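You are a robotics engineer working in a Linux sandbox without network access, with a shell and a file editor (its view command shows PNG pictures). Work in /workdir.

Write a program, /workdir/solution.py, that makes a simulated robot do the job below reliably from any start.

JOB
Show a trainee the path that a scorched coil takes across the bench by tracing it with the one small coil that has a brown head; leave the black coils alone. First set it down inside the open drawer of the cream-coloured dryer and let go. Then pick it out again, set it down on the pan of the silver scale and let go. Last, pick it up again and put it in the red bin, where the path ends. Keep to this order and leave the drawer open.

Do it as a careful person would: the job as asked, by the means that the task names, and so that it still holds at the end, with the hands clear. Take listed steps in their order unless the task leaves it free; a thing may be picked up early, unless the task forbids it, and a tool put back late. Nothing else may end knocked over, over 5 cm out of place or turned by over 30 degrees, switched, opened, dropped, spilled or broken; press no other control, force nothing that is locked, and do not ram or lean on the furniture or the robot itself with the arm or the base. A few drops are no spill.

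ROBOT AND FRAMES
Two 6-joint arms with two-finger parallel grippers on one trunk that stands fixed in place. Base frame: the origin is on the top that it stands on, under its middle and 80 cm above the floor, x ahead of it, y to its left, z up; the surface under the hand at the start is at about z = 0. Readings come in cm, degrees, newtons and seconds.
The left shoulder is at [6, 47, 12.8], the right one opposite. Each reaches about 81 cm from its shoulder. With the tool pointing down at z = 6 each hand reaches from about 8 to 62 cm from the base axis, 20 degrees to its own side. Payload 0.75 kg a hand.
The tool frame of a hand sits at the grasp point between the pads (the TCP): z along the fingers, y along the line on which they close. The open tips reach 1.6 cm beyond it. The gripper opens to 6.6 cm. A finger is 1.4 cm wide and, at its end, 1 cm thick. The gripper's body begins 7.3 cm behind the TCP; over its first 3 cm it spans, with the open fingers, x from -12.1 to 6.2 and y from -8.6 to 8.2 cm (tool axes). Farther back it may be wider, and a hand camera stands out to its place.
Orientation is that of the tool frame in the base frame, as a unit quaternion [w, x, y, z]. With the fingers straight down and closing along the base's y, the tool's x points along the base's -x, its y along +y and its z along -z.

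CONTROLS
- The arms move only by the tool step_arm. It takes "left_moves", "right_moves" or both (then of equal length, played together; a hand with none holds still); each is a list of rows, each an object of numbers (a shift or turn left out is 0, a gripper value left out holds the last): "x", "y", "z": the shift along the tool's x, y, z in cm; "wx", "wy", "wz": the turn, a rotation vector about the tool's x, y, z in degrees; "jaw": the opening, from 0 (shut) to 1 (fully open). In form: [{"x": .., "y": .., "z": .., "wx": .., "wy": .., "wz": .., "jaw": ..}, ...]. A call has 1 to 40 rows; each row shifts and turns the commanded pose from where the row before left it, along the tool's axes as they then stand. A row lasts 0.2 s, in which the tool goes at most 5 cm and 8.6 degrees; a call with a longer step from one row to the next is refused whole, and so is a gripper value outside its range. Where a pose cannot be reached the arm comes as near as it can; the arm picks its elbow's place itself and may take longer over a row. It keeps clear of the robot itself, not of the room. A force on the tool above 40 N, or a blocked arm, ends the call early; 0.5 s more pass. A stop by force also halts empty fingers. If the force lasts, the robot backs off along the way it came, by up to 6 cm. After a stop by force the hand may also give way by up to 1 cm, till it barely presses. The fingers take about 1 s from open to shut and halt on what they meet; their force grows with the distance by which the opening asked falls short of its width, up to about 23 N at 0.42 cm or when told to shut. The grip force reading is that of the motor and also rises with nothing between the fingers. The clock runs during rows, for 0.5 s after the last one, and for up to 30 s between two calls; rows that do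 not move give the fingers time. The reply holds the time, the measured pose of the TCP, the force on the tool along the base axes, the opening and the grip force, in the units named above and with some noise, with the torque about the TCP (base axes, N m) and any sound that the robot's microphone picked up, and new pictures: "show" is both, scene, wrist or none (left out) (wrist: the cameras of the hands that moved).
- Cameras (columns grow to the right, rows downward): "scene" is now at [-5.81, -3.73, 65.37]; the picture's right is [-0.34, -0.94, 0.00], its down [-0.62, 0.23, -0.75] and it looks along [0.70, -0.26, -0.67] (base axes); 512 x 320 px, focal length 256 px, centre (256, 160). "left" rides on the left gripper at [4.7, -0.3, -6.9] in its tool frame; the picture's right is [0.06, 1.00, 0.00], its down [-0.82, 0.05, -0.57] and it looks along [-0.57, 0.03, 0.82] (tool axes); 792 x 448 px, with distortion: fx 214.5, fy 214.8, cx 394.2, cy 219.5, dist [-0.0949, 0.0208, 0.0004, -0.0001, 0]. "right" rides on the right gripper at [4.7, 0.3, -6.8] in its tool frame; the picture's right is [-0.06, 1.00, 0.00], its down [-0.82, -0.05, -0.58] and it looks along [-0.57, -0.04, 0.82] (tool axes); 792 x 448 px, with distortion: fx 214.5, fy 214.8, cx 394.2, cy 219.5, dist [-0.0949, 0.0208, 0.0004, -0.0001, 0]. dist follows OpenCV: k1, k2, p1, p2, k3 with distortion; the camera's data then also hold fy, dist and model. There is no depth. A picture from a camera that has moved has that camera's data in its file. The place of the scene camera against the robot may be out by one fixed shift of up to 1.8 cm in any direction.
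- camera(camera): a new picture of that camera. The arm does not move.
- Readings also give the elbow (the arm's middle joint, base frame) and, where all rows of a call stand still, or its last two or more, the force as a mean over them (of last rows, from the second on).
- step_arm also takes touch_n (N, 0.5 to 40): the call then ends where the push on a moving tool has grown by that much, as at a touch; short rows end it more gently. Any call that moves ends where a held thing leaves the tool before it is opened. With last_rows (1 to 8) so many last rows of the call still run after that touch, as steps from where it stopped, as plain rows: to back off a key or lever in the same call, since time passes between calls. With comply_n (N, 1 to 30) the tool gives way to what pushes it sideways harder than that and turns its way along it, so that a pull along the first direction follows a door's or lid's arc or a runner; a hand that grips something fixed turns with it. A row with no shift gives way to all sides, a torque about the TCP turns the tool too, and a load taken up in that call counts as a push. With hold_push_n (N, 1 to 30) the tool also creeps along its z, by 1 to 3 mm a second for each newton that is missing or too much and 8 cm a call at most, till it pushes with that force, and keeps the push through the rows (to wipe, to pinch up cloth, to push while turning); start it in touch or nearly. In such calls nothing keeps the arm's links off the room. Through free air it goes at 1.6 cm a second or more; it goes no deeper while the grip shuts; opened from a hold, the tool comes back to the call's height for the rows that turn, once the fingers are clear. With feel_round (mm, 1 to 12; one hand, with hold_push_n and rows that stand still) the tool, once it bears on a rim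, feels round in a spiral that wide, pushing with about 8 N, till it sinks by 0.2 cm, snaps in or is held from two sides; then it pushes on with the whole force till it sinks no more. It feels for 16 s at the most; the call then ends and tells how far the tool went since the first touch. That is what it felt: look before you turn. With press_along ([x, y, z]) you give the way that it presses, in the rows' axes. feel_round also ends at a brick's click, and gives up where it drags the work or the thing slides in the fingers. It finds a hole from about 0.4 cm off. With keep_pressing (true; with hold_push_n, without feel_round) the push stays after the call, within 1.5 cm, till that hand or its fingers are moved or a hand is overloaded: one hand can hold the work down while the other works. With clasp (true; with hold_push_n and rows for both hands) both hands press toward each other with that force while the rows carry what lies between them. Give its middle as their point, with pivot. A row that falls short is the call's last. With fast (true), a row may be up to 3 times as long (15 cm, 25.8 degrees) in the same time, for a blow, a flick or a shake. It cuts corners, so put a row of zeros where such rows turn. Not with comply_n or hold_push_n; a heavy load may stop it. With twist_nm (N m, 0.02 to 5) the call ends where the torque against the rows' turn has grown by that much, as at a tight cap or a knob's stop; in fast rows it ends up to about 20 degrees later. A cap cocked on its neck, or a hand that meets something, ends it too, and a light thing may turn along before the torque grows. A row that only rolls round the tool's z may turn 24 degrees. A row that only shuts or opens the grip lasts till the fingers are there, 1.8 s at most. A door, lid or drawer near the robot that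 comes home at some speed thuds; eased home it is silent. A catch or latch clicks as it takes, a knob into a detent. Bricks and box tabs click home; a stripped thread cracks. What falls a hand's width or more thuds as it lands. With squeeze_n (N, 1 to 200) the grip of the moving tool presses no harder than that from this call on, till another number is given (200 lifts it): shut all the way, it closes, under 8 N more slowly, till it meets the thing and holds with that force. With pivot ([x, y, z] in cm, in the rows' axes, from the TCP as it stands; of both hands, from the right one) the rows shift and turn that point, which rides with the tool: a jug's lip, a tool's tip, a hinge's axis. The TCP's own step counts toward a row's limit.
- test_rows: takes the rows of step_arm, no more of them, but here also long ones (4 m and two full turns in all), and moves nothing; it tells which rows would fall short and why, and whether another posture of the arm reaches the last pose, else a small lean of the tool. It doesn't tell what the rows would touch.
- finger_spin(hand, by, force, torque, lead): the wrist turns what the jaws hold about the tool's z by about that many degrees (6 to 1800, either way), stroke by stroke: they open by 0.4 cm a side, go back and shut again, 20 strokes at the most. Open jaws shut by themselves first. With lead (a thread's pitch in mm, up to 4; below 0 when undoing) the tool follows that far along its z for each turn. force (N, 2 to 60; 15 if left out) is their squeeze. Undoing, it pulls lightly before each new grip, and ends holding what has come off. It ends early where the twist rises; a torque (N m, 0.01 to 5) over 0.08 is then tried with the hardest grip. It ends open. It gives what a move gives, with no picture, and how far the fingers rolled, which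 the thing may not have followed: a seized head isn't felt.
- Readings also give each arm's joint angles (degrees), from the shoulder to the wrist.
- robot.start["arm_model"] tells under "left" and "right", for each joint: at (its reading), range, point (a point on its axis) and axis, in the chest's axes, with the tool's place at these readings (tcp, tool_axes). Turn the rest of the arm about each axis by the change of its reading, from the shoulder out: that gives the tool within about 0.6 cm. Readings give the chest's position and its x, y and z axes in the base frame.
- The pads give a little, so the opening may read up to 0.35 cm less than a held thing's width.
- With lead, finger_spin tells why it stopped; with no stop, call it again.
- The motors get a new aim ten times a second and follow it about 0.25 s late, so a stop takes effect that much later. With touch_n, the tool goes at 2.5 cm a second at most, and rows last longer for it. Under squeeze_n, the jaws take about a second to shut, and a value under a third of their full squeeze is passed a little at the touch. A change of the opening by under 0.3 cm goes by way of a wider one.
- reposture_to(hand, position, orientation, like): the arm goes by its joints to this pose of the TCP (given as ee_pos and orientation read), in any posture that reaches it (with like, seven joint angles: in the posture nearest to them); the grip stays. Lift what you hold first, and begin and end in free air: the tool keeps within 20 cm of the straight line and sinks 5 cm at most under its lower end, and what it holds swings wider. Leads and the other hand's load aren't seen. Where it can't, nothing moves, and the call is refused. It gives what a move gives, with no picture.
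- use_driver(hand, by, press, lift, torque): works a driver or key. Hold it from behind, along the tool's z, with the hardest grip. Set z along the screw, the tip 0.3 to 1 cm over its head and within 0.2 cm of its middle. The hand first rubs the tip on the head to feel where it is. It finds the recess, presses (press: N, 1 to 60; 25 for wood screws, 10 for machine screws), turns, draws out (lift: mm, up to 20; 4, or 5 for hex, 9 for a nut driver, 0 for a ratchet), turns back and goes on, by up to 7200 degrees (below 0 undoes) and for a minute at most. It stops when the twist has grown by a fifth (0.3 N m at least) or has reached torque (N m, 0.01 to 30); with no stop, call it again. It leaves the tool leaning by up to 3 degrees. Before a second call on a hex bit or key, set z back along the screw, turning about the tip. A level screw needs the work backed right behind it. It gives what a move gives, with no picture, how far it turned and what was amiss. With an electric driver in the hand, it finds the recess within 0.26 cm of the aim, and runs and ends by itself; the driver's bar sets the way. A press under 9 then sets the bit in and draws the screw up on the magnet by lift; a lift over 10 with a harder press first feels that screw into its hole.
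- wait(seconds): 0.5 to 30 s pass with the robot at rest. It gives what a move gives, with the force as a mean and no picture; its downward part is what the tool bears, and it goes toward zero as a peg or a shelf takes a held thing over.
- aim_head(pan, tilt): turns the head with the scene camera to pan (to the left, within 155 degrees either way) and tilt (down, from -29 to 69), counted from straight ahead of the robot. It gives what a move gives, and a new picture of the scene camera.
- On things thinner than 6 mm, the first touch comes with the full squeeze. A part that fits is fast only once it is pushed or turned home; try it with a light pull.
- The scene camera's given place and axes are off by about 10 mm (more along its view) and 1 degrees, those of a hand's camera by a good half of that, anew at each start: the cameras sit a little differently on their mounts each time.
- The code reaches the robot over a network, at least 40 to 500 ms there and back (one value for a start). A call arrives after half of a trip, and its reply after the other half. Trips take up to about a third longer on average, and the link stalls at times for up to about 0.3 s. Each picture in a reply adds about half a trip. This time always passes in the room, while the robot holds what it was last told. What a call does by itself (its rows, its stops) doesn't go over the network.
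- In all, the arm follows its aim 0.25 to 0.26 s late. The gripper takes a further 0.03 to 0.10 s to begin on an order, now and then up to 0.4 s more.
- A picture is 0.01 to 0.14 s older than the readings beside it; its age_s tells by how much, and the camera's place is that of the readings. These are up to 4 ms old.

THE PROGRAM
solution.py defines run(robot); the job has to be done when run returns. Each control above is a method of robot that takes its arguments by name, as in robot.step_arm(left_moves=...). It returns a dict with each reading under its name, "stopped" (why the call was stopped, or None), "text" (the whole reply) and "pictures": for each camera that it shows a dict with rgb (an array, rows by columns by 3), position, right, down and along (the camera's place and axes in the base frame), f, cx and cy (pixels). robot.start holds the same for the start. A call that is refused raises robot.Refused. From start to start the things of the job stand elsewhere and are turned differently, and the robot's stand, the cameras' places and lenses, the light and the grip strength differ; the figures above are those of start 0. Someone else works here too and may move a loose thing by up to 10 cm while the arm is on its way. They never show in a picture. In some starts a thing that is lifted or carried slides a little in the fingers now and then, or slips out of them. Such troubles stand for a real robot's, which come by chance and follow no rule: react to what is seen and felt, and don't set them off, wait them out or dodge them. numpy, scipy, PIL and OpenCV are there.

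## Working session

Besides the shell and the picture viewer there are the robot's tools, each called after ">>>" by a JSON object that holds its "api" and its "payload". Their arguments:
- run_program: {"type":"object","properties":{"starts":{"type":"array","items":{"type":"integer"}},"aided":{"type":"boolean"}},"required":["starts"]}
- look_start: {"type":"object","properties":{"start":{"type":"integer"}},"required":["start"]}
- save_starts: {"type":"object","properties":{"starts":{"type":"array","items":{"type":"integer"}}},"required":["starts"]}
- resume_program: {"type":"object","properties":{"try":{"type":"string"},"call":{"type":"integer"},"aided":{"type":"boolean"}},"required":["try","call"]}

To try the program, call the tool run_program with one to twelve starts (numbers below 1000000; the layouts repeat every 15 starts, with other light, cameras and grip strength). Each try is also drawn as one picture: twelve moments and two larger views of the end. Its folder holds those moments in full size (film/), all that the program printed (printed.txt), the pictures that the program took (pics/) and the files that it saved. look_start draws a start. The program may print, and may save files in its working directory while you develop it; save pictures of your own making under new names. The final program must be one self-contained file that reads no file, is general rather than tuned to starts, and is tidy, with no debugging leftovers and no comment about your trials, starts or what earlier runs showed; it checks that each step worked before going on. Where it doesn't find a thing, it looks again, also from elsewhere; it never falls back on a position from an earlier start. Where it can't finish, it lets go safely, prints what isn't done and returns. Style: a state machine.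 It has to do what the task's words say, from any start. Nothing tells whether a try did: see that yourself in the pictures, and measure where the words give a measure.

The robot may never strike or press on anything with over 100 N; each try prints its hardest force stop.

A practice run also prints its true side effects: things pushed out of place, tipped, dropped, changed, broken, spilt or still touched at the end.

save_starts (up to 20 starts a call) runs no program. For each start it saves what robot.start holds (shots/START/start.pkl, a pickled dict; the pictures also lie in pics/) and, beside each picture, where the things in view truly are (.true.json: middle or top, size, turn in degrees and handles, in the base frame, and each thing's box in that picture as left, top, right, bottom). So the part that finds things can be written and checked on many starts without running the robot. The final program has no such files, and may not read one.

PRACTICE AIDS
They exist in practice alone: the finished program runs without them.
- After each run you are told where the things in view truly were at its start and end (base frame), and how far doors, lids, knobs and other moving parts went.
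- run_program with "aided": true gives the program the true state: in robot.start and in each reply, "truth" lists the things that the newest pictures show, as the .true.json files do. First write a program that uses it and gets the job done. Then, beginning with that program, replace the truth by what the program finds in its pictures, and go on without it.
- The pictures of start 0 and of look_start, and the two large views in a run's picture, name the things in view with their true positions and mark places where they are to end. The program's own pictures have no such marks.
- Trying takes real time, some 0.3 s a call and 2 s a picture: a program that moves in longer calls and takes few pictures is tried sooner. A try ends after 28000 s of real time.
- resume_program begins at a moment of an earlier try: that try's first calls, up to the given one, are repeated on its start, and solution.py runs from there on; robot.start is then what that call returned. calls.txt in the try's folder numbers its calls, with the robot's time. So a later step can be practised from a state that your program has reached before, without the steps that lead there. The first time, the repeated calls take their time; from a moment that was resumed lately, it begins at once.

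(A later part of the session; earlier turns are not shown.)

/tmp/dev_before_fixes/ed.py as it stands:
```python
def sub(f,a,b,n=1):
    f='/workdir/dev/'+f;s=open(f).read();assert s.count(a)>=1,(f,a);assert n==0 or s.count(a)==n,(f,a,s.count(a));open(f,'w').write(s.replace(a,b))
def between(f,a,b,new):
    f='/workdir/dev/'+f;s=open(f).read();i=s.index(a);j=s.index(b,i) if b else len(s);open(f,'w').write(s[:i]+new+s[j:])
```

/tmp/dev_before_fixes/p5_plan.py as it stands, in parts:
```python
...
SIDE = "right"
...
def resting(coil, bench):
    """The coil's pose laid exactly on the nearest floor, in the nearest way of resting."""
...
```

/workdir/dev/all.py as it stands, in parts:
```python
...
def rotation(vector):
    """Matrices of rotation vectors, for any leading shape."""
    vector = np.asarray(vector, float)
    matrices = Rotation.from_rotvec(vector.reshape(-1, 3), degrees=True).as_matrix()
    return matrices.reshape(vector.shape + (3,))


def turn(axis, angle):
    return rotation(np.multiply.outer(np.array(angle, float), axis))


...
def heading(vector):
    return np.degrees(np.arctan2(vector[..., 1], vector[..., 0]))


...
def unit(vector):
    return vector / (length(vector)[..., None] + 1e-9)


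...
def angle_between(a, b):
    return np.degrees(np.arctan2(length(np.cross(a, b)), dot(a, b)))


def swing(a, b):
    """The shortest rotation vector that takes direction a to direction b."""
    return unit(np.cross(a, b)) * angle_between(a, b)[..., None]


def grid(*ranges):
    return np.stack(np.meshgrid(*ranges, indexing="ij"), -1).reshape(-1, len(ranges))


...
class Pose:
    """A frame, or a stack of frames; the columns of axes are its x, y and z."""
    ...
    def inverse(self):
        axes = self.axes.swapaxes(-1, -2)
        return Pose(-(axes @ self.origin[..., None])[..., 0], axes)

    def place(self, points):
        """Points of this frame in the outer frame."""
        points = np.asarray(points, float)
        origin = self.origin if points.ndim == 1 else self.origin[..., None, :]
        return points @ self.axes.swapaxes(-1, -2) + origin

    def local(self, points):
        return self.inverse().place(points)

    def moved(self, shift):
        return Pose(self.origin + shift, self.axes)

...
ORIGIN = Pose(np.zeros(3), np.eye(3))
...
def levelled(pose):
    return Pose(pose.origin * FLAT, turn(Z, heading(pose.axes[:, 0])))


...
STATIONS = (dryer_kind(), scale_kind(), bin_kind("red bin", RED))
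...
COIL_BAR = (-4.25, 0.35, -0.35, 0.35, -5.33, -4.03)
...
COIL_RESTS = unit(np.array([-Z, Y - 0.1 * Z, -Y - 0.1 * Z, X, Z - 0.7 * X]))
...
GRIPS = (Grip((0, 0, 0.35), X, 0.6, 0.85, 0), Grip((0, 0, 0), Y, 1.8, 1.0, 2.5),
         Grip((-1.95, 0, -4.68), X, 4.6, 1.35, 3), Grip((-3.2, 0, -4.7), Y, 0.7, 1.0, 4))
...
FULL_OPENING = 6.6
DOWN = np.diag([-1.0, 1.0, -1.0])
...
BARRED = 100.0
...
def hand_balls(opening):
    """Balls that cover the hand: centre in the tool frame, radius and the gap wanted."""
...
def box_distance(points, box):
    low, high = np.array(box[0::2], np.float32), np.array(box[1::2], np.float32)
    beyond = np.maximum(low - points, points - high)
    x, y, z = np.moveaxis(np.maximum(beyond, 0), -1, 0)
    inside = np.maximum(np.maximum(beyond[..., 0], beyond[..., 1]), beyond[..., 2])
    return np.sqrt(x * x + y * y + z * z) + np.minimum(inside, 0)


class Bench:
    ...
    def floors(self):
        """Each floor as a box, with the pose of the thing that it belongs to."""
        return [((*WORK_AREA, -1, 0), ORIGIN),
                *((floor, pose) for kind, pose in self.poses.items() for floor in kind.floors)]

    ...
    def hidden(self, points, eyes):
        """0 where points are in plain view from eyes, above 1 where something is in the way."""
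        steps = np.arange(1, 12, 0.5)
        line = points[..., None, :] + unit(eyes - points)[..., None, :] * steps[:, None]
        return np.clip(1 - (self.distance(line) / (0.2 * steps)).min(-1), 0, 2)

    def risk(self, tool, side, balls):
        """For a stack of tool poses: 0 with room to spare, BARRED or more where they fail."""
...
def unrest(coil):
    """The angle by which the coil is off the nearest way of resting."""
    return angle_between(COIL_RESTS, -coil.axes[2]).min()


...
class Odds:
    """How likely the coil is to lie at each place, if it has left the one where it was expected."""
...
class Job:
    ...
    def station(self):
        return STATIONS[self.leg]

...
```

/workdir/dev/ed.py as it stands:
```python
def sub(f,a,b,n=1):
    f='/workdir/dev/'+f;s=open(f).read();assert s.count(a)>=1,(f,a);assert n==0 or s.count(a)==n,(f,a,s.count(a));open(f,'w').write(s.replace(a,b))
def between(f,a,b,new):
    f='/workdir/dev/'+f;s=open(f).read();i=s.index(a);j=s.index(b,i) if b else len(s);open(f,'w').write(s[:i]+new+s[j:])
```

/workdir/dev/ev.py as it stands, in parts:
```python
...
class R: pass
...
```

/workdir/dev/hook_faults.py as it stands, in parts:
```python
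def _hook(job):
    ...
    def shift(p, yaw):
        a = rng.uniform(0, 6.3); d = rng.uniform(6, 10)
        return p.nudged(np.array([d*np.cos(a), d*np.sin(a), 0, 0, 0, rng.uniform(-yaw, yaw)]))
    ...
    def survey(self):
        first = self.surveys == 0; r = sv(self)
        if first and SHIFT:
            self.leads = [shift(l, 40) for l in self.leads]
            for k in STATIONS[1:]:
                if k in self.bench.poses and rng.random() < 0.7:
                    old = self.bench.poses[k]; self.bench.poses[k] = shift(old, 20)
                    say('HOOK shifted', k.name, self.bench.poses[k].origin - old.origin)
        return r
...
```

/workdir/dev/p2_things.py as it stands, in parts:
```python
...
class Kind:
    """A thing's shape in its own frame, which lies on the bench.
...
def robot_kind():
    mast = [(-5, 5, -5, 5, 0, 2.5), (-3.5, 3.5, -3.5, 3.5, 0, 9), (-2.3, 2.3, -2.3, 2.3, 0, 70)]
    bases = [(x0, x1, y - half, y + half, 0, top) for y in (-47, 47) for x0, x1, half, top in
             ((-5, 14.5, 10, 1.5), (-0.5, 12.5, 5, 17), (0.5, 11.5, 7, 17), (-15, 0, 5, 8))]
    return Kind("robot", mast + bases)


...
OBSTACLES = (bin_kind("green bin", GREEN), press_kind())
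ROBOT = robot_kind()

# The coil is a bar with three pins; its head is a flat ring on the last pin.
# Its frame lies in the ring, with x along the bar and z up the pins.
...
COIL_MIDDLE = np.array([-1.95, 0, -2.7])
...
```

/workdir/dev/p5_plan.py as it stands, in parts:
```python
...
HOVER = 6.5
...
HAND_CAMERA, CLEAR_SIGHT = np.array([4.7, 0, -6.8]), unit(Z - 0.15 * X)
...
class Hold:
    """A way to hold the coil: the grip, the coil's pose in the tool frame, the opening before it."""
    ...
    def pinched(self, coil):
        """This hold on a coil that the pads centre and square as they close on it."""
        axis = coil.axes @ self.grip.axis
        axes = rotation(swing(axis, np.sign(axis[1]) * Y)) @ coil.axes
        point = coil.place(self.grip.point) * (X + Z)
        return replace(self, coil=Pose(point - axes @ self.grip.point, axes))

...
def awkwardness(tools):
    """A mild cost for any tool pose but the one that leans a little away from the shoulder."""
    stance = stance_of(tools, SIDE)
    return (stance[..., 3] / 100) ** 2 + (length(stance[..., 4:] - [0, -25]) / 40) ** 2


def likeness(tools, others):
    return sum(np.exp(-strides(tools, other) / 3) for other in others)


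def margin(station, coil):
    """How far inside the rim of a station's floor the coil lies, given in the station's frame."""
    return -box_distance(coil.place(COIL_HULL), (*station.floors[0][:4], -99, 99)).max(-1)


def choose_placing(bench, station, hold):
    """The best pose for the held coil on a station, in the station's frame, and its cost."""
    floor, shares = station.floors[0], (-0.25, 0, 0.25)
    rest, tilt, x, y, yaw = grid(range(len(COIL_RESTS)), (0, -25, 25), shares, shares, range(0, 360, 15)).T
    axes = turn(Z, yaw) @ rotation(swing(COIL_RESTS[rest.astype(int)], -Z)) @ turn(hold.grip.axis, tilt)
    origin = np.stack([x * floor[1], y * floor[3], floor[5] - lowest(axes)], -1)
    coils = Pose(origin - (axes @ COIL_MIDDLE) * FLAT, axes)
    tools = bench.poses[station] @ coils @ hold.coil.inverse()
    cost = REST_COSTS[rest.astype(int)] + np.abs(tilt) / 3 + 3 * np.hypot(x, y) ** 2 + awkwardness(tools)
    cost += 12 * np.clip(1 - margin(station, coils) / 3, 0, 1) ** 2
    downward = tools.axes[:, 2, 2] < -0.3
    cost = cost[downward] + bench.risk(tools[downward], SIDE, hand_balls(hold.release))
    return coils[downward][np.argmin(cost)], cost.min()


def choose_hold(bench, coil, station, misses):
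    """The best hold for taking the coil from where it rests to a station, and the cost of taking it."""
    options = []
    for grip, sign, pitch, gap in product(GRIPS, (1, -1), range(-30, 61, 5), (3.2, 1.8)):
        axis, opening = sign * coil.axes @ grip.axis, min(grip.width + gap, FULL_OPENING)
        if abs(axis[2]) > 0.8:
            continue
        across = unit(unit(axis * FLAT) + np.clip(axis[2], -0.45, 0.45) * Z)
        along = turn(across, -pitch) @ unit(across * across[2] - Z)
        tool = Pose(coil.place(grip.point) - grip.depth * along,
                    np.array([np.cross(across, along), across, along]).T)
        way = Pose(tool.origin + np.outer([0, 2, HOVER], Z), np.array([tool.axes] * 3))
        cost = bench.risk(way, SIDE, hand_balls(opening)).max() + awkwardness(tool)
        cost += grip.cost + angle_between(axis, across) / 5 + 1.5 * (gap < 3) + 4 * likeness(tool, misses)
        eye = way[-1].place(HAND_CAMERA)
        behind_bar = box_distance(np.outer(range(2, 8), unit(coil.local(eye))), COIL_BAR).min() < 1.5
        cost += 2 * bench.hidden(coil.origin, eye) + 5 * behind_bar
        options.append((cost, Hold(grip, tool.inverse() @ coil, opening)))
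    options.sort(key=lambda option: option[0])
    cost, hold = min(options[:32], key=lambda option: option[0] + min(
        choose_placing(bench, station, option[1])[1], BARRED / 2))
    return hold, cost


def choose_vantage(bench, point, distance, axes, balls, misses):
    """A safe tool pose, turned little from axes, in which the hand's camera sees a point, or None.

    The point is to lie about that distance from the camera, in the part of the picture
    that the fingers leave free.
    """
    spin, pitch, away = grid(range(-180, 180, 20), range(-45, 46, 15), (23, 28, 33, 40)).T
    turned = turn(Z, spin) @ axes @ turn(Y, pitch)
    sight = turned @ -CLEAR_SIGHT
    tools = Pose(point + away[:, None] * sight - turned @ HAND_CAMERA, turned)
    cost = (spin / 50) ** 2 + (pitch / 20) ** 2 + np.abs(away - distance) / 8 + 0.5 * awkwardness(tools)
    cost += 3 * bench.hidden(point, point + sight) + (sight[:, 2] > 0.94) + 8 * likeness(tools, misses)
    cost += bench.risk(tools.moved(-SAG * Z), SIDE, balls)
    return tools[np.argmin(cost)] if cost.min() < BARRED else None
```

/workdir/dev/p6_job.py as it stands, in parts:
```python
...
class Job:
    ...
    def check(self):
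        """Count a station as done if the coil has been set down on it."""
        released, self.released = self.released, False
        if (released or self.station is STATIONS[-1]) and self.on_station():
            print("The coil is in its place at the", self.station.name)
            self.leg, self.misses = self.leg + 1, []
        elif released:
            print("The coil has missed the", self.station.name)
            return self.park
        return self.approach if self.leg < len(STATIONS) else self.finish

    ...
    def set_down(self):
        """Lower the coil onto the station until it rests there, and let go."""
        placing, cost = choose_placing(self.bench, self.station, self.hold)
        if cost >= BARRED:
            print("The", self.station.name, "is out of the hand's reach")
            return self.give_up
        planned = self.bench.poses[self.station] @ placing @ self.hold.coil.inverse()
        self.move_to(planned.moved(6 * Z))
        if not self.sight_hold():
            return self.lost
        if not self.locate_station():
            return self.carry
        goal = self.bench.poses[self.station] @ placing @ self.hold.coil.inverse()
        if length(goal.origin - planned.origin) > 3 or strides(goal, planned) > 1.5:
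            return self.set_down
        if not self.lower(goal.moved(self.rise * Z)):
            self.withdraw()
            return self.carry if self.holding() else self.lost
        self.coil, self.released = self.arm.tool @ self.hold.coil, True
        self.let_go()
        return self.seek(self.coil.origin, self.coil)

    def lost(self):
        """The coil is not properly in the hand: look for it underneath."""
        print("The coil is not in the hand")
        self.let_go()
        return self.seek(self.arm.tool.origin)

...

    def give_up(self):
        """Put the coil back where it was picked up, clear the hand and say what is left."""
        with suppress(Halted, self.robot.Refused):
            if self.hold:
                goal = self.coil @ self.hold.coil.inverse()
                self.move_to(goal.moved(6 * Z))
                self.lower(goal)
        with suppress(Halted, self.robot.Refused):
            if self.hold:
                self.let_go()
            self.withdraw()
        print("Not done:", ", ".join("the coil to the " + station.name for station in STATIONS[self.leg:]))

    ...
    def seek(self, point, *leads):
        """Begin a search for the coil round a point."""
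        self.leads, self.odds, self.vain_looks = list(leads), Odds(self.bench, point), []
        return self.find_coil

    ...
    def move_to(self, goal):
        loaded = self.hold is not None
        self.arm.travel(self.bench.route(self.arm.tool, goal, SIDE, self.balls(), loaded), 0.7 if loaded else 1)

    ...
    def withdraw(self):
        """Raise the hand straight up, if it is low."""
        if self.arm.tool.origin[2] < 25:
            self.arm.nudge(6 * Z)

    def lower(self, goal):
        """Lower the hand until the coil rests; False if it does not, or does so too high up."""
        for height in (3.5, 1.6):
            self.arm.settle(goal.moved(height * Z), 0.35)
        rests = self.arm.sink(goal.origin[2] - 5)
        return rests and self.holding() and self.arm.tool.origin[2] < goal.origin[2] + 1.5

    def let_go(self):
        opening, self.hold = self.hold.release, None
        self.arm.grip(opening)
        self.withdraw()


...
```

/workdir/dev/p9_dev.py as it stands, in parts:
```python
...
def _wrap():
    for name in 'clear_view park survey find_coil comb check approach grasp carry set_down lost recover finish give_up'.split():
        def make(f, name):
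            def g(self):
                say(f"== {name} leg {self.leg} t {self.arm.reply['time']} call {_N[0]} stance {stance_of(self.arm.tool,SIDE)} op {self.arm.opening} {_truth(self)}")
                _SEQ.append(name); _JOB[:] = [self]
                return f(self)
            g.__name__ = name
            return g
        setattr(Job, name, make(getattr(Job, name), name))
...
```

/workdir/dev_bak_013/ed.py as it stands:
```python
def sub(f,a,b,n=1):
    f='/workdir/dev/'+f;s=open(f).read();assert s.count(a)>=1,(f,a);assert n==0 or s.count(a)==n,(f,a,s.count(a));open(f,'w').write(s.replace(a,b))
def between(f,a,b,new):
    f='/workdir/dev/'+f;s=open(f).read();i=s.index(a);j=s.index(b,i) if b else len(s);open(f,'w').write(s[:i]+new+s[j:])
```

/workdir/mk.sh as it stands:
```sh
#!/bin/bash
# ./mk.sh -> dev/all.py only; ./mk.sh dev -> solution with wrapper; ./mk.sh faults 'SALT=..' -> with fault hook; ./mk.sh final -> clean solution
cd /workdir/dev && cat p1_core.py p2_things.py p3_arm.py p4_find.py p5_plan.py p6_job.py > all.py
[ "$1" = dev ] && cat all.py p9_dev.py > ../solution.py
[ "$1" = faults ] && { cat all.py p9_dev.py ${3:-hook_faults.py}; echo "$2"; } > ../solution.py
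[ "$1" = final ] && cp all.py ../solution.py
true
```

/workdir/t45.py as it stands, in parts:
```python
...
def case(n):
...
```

```bash
cd /workdir && cat > e6.py <<'EOF'
from ed import *
between('p5_plan.py','def choose_hold(','def choose_vantage','''def holds_by_cost(bench, coil, misses):
    """The ways to take the coil from where it rests, as (cost, hold), the easiest first."""
    sign, pitch, roll, skew = grid((1, -1), range(-45, 61, 5), (0, -25, 25), (0, -25, 25)).T
    options = []
    for grip, gap in product(GRIPS, (3.2, 1.8)):
        axis, opening = coil.axes @ grip.axis, min(grip.width + gap, FULL_OPENING)
        axes = turn(Z, heading(axis) - 90 * sign + skew) @ DOWN @ turn(X, roll) @ turn(Y, -pitch)
        askew = angle_between(axes[..., 1], np.outer(sign, axis))
        tools = Pose(coil.place(grip.point) - grip.depth * axes[..., 2], axes)
        cost = np.max([bench.risk(tools.moved(rise * Z), SIDE, hand_balls(opening)) for rise in (0, 2, HOVER)], 0)
        cost += grip.cost + askew / 4 + 1.5 * (gap < 3) + awkwardness(tools) + 4 * likeness(tools, misses)
        eyes = tools.place(HAND_CAMERA) + HOVER * Z
        sight = unit(coil.local(eyes))[:, None] * np.arange(2, 8)[:, None]
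        cost += 2 * bench.hidden(coil.origin, eyes) + 5 * (box_distance(sight, COIL_BAR).min(-1) < 1.5)
        options += [(cost[i], Hold(grip, tools[i].inverse() @ coil, opening)) for i in np.flatnonzero(askew < 36)]
    return sorted(options, key=lambda option: option[0])


def choose_hold(bench, coil, station, misses):
    """The best hold for taking the coil to a station, and the cost of taking it up."""
    best, least = None, np.inf
    for cost, hold in holds_by_cost(bench, coil, misses)[:48]:
        if cost < least:
            total = cost + min(choose_placing(bench, station, hold.pinched(hold.coil))[1], BARRED / 2)
            if total < least:
                best, least = (hold, cost), total
    return best


''')
sub('p5_plan.py','''    floor, shares = station.floors[0], (-0.25, 0, 0.25)
    rest, tilt, x, y, yaw = grid(range(len(COIL_RESTS)), (0, -25, 25), shares, shares, range(0, 360, 15)).T
''','''    floor, shares, tilts = station.floors[0], (-0.25, 0, 0.25), (0, -20, 20, -40, 40)
    rest, tilt, x, y, yaw = grid(range(len(COIL_RESTS)), tilts, shares, shares, range(0, 360, 15)).T
''')
EOF
PYTHONPATH=dev python e6.py && ./mk.sh && cat > t42.py <<'EOF'
from t45 import *
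from multiprocessing import Pool
np.set_printoptions(precision=0)
def job(n):
    B,coil,leg,r,run=case(n);t0=time.time()
    if leg==2 and margin(STATIONS[2],B.poses[STATIONS[2]].inverse()@coil)>0: return 0,'in bin'
    s=f'{n} {run[-3:]} leg{leg} r{r} {coil.origin}';bad=0
    for st in STATIONS[leg:]:
        h,c=choose_hold(B,coil,st,[]);k=angle_between(h.coil.axes@h.grip.axis,Y);h=h.pinched(h.coil);p,c2=choose_placing(B,st,h)
        coil=B.poses[st]@p;u=unrest(coil);r=np.argmin(COIL_RESTS@coil.axes[2])
        s+=f' | w{h.grip.width} k{min(k,180-k):.0f} {c:.0f}>{c2:.0f} r{r}'+(f'+{u:.0f}' if u>3 else '')
        ax=rotation(swing(coil.axes@COIL_RESTS[r],-Z))@coil.axes;coil=resting(Pose(coil.origin,ax),B)
        if max(c,c2)>=100: bad=1;break
    return bad,s+f' {time.time()-t0:.0f}s'
if __name__=='__main__':
    with Pool(2) as P: R=P.map(job,range(int(sys.argv[1])),1)
    for b,s in R[:35]: print(s)
    print('BAD',sum(b for b,_ in R))
    for b,s in R:
        if b: print(s)
EOF
time OMP_NUM_THREADS=1 timeout 575 python t42.py 100
```

```text
0 105 leg2 r0 [ 49. -14.   5.] | w0.6 k0 0>0 r0 2s
1 106 leg1 r1 [ 30. -25.   3.] | w0.6 k0 3>1 r0 | w0.6 k0 0>0 r0 6s
2 107 leg2 r0 [ 37. -26.   7.] | w0.6 k0 0>0 r0 1s
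3 108 leg2 r1 [ 56. -23.   3.] | w0.6 k0 2>4 r0 4s
4 109 leg2 r1 [32.  6.  1.] | w0.6 k0 1>14 r1+20 5s
in bin
6 111 leg1 r4 [ 38. -41.   4.] | w4.6 k10 8>6 r1 | w0.6 k0 2>9 r1 9s
7 112 leg2 r3 [37. -7.  0.] | w0.7 k25 13>10 r3 5s
8 113 leg2 r1 [36. -4.  1.] | w0.6 k0 2>3 r0 5s
9 114 leg1 r0 [ 57. -32.   7.] | w0.6 k0 3>0 r0 | w0.6 k0 1>1 r0 3s
10 115 leg2 r2 [14.  2.  1.] | w0.6 k0 2>3 r0 6s
11 117 leg0 r1 [ 16. -49.   1.] | w4.6 k25 117>4 r1 2s
12 105 leg1 r0 [ 62. -25.   7.] | w0.6 k0 1>1 r0 | w0.6 k0 1>0 r0 2s
13 106 leg2 r3 [ 33. -22.   2.] | w0.7 k0 4>11 r3 5s
14 107 leg0 r0 [ 29. -49.   8.] | w0.6 k0 2>1 r0 | w0.6 k0 0>0 r0 | w0.6 k0 0>0 r0 3s
15 108 leg2 r0 [43. -6.  5.] | w0.6 k0 1>1 r0 2s
16 109 leg1 r2 [ 39. -15.   3.] | w0.6 k0 2>2 r2 | w0.6 k0 3>3 r0 8s
17 110 leg2 r1 [ 33. -26.   3.] | w0.6 k0 1>3 r0 3s
in bin
19 112 leg1 r2 [ 41. -25.   3.] | w0.6 k0 0>2 r2 | w0.6 k0 1>3 r0 9s
20 113 leg2 r0 [40. -8.  5.] | w0.6 k0 1>1 r0 4s
21 114 leg0 r4 [ 27. -33.   1.] | w0.7 k0 6>15 r4 | w4.6 k10 7>11 r1+20 | w4.6 k0 7>23 r1+40 20s
22 115 leg2 r4 [14. -6.  3.] | w0.7 k0 7>17 r4 6s
23 117 leg0 r4 [  4. -30.   1.] | w1.8 k0 5>15 r4 | w4.6 k10 9>7 r1 | w0.6 k0 3>1 r0 16s
24 105 leg1 r1 [ 34. -40.   4.] | w0.6 k25 12>3 r1 | w0.6 k0 1>9 r1 9s
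25 106 leg1 r3 [ 35. -22.   2.] | w0.7 k0 7>4 r0 | w0.6 k0 0>0 r0 7s
in bin
27 108 leg0 r0 [ 36. -31.   5.] | w0.6 k0 0>0 r0 | w0.6 k0 0>0 r0 | w0.6 k0 0>1 r0 5s
28 109 leg1 r3 [ 36. -16.   2.] | w0.7 k0 7>4 r0 | w0.6 k0 0>1 r0 8s
29 110 leg2 r2 [ 38. -20.   3.] | w0.6 k0 3>1 r0 6s
30 111 leg0 r3 [ 21. -38.   0.] | w0.7 k35 18>7 r0+20 | w0.6 k0 1>0 r0 | w0.6 k0 0>0 r0 4s
31 112 leg1 r0 [ 41. -52.   8.] | w1.8 k0 3>0 r0 | w0.6 k0 2>1 r0 5s
32 113 leg2 r4 [26. -4.  1.] | w0.7 k0 5>14 r4 5s
33 114 leg2 r1 [ 64. -11.   1.] | w0.6 k0 2>118 r1 2s
34 115 leg0 r2 [ 31. -36.   4.] | w0.6 k0 3>4 r2 | w0.6 k0 2>3 r2 | w0.6 k0 1>11 r2 12s
BAD 4
11 117 leg0 r1 [ 16. -49.   1.] | w4.6 k25 117>4 r1 2s
33 114 leg2 r1 [ 64. -11.   1.] | w0.6 k0 2>118 r1 2s
95 117 leg1 r2 [ 23. -35.   1.] | w0.6 k0 112>2 r2 2s
99 108 leg2 r2 [55. -1.  1.] | w0.6 k0 109>4 r0 4s
real	4m45.534s
user	8m33.517s
sys	0m24.115s
```

```bash
cd /workdir && cat > e7.py <<'EOF'
from ed import *
sub('p2_things.py','''ROBOT = robot_kind()
''','''ROBOT = robot_kind()
CLEARING = Kind("clear part of the bench", [], ((-6, 6, -6, 6, -1, 0),))
''')
sub('p6_job.py','''        released, self.released = self.released, False
''','''        self.bench.poses.setdefault(CLEARING, levelled(self.coil @ ORIGIN.moved(COIL_MIDDLE)))
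        released, self.released = self.released, False
''')
sub('p6_job.py','''            print("The", self.station.name, "is out of the hand's reach")
            return self.give_up
''','''            return self.regrip
''')
sub('p6_job.py','''    def lost(self):''','''    def regrip(self):
        """The station is out of reach with this hold: put the coil aside to take it anew."""
        print("The hand cannot get to the", self.station.name, "as it holds the coil")
        self.put_aside()
        return self.seek(self.coil.origin, self.coil)

    def lost(self):''')
between('p6_job.py','    def give_up(','        print("Not done','''    def give_up(self):
        """Put the coil aside, clear the hand and say what is left."""
        with suppress(Halted, self.robot.Refused):
            if self.hold:
                self.put_aside()
        with suppress(Halted, self.robot.Refused):
            if self.hold:
                self.let_go()
            self.withdraw()
''')
sub('p6_job.py','''    def let_go(self):
        opening, self.hold = self.hold.release, None
''','''    def put_aside(self):
        """Set the coil down where it was first found."""
        placing, _ = choose_placing(self.bench, CLEARING, self.hold)
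        goal = self.bench.poses[CLEARING] @ placing @ self.hold.coil.inverse()
        self.move_to(goal.moved(6 * Z))
        self.lower(goal)
        self.let_go()

    def let_go(self):
        self.coil = self.arm.tool @ self.hold.coil
        opening, self.hold = self.hold.release, None
''')
sub('p6_job.py','''        self.coil, self.released = self.arm.tool @ self.hold.coil, True
        self.let_go()
''','''        self.released = True
        self.let_go()
''')
sub('p9_dev.py',"carry set_down lost","carry set_down regrip lost")
EOF
PYTHONPATH=dev python e7.py && ./mk.sh && sed -n '/^class Job/,$p' dev/p6_job.py | sed -n '28,215p'
```

```text
                state = self.give_up
            try:
                state = state()
            except (Halted, self.robot.Refused) as reason:
                print("A move ended early:", reason)
                state = self.recover

    # ------------------------------------------------------------ states

    def clear_view(self):
        """Raise the hands out of the head camera's view of the bench."""
        for arm in (Arm(self.robot, "left"), self.arm):
            if arm.tool.origin[1] < 30:
                start = stance_of(arm.tool, arm.side)
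                raised = np.r_[start[0], min(start[1], 45), PARK[2] + 4, start[3], PARK[4:]]
                arm.travel([start, raised, PARK])
        return self.survey

    def park(self):
        """Move the hand aside for another survey, each time to another side."""
        self.move_to(pose_of(np.r_[PARK_BEARINGS[self.surveys % len(PARK_BEARINGS)], PARK[1:]], SIDE))
        return self.survey

    def survey(self):
        """Find the things on the bench, and leads to the coil, with the head camera."""
        aims = HEAD_AIMS if self.surveys else HEAD_AIMS[:2]
        self.surveys += 1
        views = [View(self.robot.aim_head(pan=pan, tilt=tilt)["pictures"]["scene"]) for pan, tilt in aims]
        for kind in STATIONS + OBSTACLES:
            pose, match = max((search(view, kind) for view in views), key=lambda found: found[1])
            if match > SURE_OF_THING:
                self.bench.poses[kind] = levelled(pose)
        if not all(station in self.bench.poses for station in STATIONS):
            return self.park
        if self.hold:
            return self.carry
        self.leads = search_coil(views, self.bench, self.tumbled)[:LEADS_PER_SURVEY]
        if not self.odds:
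            self.odds = Odds(self.bench, self.leads[0].origin if self.leads else self.arm.tool.origin)
        return self.find_coil

    def find_coil(self):
        """Follow the leads with the hand's camera until it sees the coil."""
        while self.leads:
            lead = resting(self.leads.pop(0), self.bench)
            hold, _ = choose_hold(self.bench, lead, self.station, [])
            if self.look_at(lead, self.arm.tool.axes if self.released else (lead @ hold.coil.inverse()).axes):
                return self.check
        return self.comb

    def comb(self):
        """Look wherever the coil may have gone, at the likeliest places first."""
        self.tumbled = True
        for _ in range(LOOKS_PER_COMBING):
            lead = ORIGIN.moved(self.odds.next_place() - COIL_MIDDLE)
            if self.look_at(lead, self.arm.tool.axes):
                return self.check
        return self.park

    def check(self):
        """Count a station as done if the coil has been set down on it."""
        self.bench.poses.setdefault(CLEARING, levelled(self.coil @ ORIGIN.moved(COIL_MIDDLE)))
        released, self.released = self.released, False
        if (released or self.station is STATIONS[-1]) and self.on_station():
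            print("The coil is in its place at the", self.station.name)
            self.leg, self.misses = self.leg + 1, []
        elif released:
            print("The coil has missed the", self.station.name)
            return self.park
        return self.approach if self.leg < len(STATIONS) else self.finish

    def approach(self):
        """Choose a hold and bring the open fingers down over the coil, steering by sight."""
        planned = self.coil
        self.chosen, cost = choose_hold(self.bench, resting(planned, self.bench), self.station, self.misses)
        if cost >= BARRED:
            print("There is no room for the hand at the coil")
            return self.look_again()
        self.arm.grip(self.chosen.opening)
        self.move_to(self.grasp_pose().moved(HOVER * Z))
        if not self.sight_coil(self.coil):
            return self.look_again()
        for height in (3.8, 2.0):
            if strides(self.coil, planned) > 2.5 or length(self.coil.origin - planned.origin) > 3:
                self.withdraw()
                return self.approach
            self.arm.settle(self.grasp_pose().moved(height * Z), 0.3)
            self.track_coil()
        return self.grasp

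    def grasp(self):
        """Close on the coil, lift it and make sure that it came along."""
        goal = self.grasp_pose()
        if length(goal.origin - self.arm.tool.origin) > 3.5:
            return self.look_again()
        self.arm.settle(goal.moved(1.6 * Z), 0.35)
        self.arm.sink(goal.origin[2])
        self.track_coil()
        hold = self.chosen.pinched(self.arm.tool.inverse() @ self.coil)
        if length(hold.pinch - self.chosen.pinch) > 0.9:
            return self.look_again()
        self.arm.grip(0, squeeze_n=SQUEEZE)
        self.hold = hold
        if abs(self.arm.opening - hold.grip.width) < 0.45:
            self.withdraw()
            if self.holding():
                return self.carry
        self.misses.append(self.arm.tool)
        return self.lost

    def carry(self):
        """Take the coil to where the hand's camera sees the station, and measure both afresh."""
        tried = []
        for _ in range(4):
            before = self.bench.poses[self.station]
            placing, _ = choose_placing(self.bench, self.station, self.hold)
            axes = (before @ placing @ self.hold.coil.inverse()).axes
            x0, x1, *_, top = self.station.boxes[0]
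            point = before.place([(x0 + x1) / 2, 0, top + 1])
            vantage = choose_vantage(self.bench, point, 28, axes, self.balls(), tried)
            if not vantage:
                break
            self.move_to(vantage)
            if not self.sight_hold():
                return self.lost
            if not self.locate_station():
                tried.append(vantage)
            elif length(self.bench.poses[self.station].origin - before.origin) < 5:
                return self.set_down
        return self.park

    def set_down(self):
        """Lower the coil onto the station until it rests there, and let go."""
        placing, cost = choose_placing(self.bench, self.station, self.hold)
        if cost >= BARRED:
            return self.regrip
        planned = self.bench.poses[self.station] @ placing @ self.hold.coil.inverse()
        self.move_to(planned.moved(6 * Z))
        if not self.sight_hold():
            return self.lost
        if not self.locate_station():
            return self.carry
        goal = self.bench.poses[self.station] @ placing @ self.hold.coil.inverse()
        if length(goal.origin - planned.origin) > 3 or strides(goal, planned) > 1.5:
            return self.set_down
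        if not self.lower(goal.moved(self.rise * Z)):
            self.withdraw()
            return self.carry if self.holding() else self.lost
        self.released = True
        self.let_go()
        return self.seek(self.coil.origin, self.coil)

    def regrip(self):
        """The station is out of reach with this hold: put the coil aside to take it anew."""
        print("The hand cannot get to the", self.station.name, "as it holds the coil")
        self.put_aside()
        return self.seek(self.coil.origin, self.coil)

    def lost(self):
        """The coil is not properly in the hand: look for it underneath."""
        print("The coil is not in the hand")
        self.let_go()
        return self.seek(self.arm.tool.origin)

    def recover(self):
        """Go on after a move that ended early."""
        self.arm.rest(4)
        if self.hold and not self.holding():
            return self.lost
        if self.coil and not self.hold:
            return self.look_again()
        self.withdraw()
        return self.carry if self.hold else self.park

    def finish(self):
        with suppress(Halted, self.robot.Refused):
            self.move_to(pose_of(PARK, SIDE))
        print("The path is traced")

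    def give_up(self):
        """Put the coil aside, clear the hand and say what is left."""
        with suppress(Halted, self.robot.Refused):
            if self.hold:
                self.put_aside()
        with suppress(Halted, self.robot.Refused):
            if self.hold:
                self.let_go()
            self.withdraw()
```

```bash
cd /workdir && python - <<'EOF'
import sys;sys.path.insert(0,'dev')
from ed import *
sub('hook_faults.py',"            self.leads = [shift(l, 40) for l in self.leads]\n","            self.leads = [shift(l, 40) for l in self.leads]\n            if self.leads: self.odds = Odds(self.bench, self.leads[0].origin)\n")
EOF
./mk.sh faults 'SALT, DROPS, SHIFT = 1, 2, True' && python -c "import solution"
```

```text
(no output)
```

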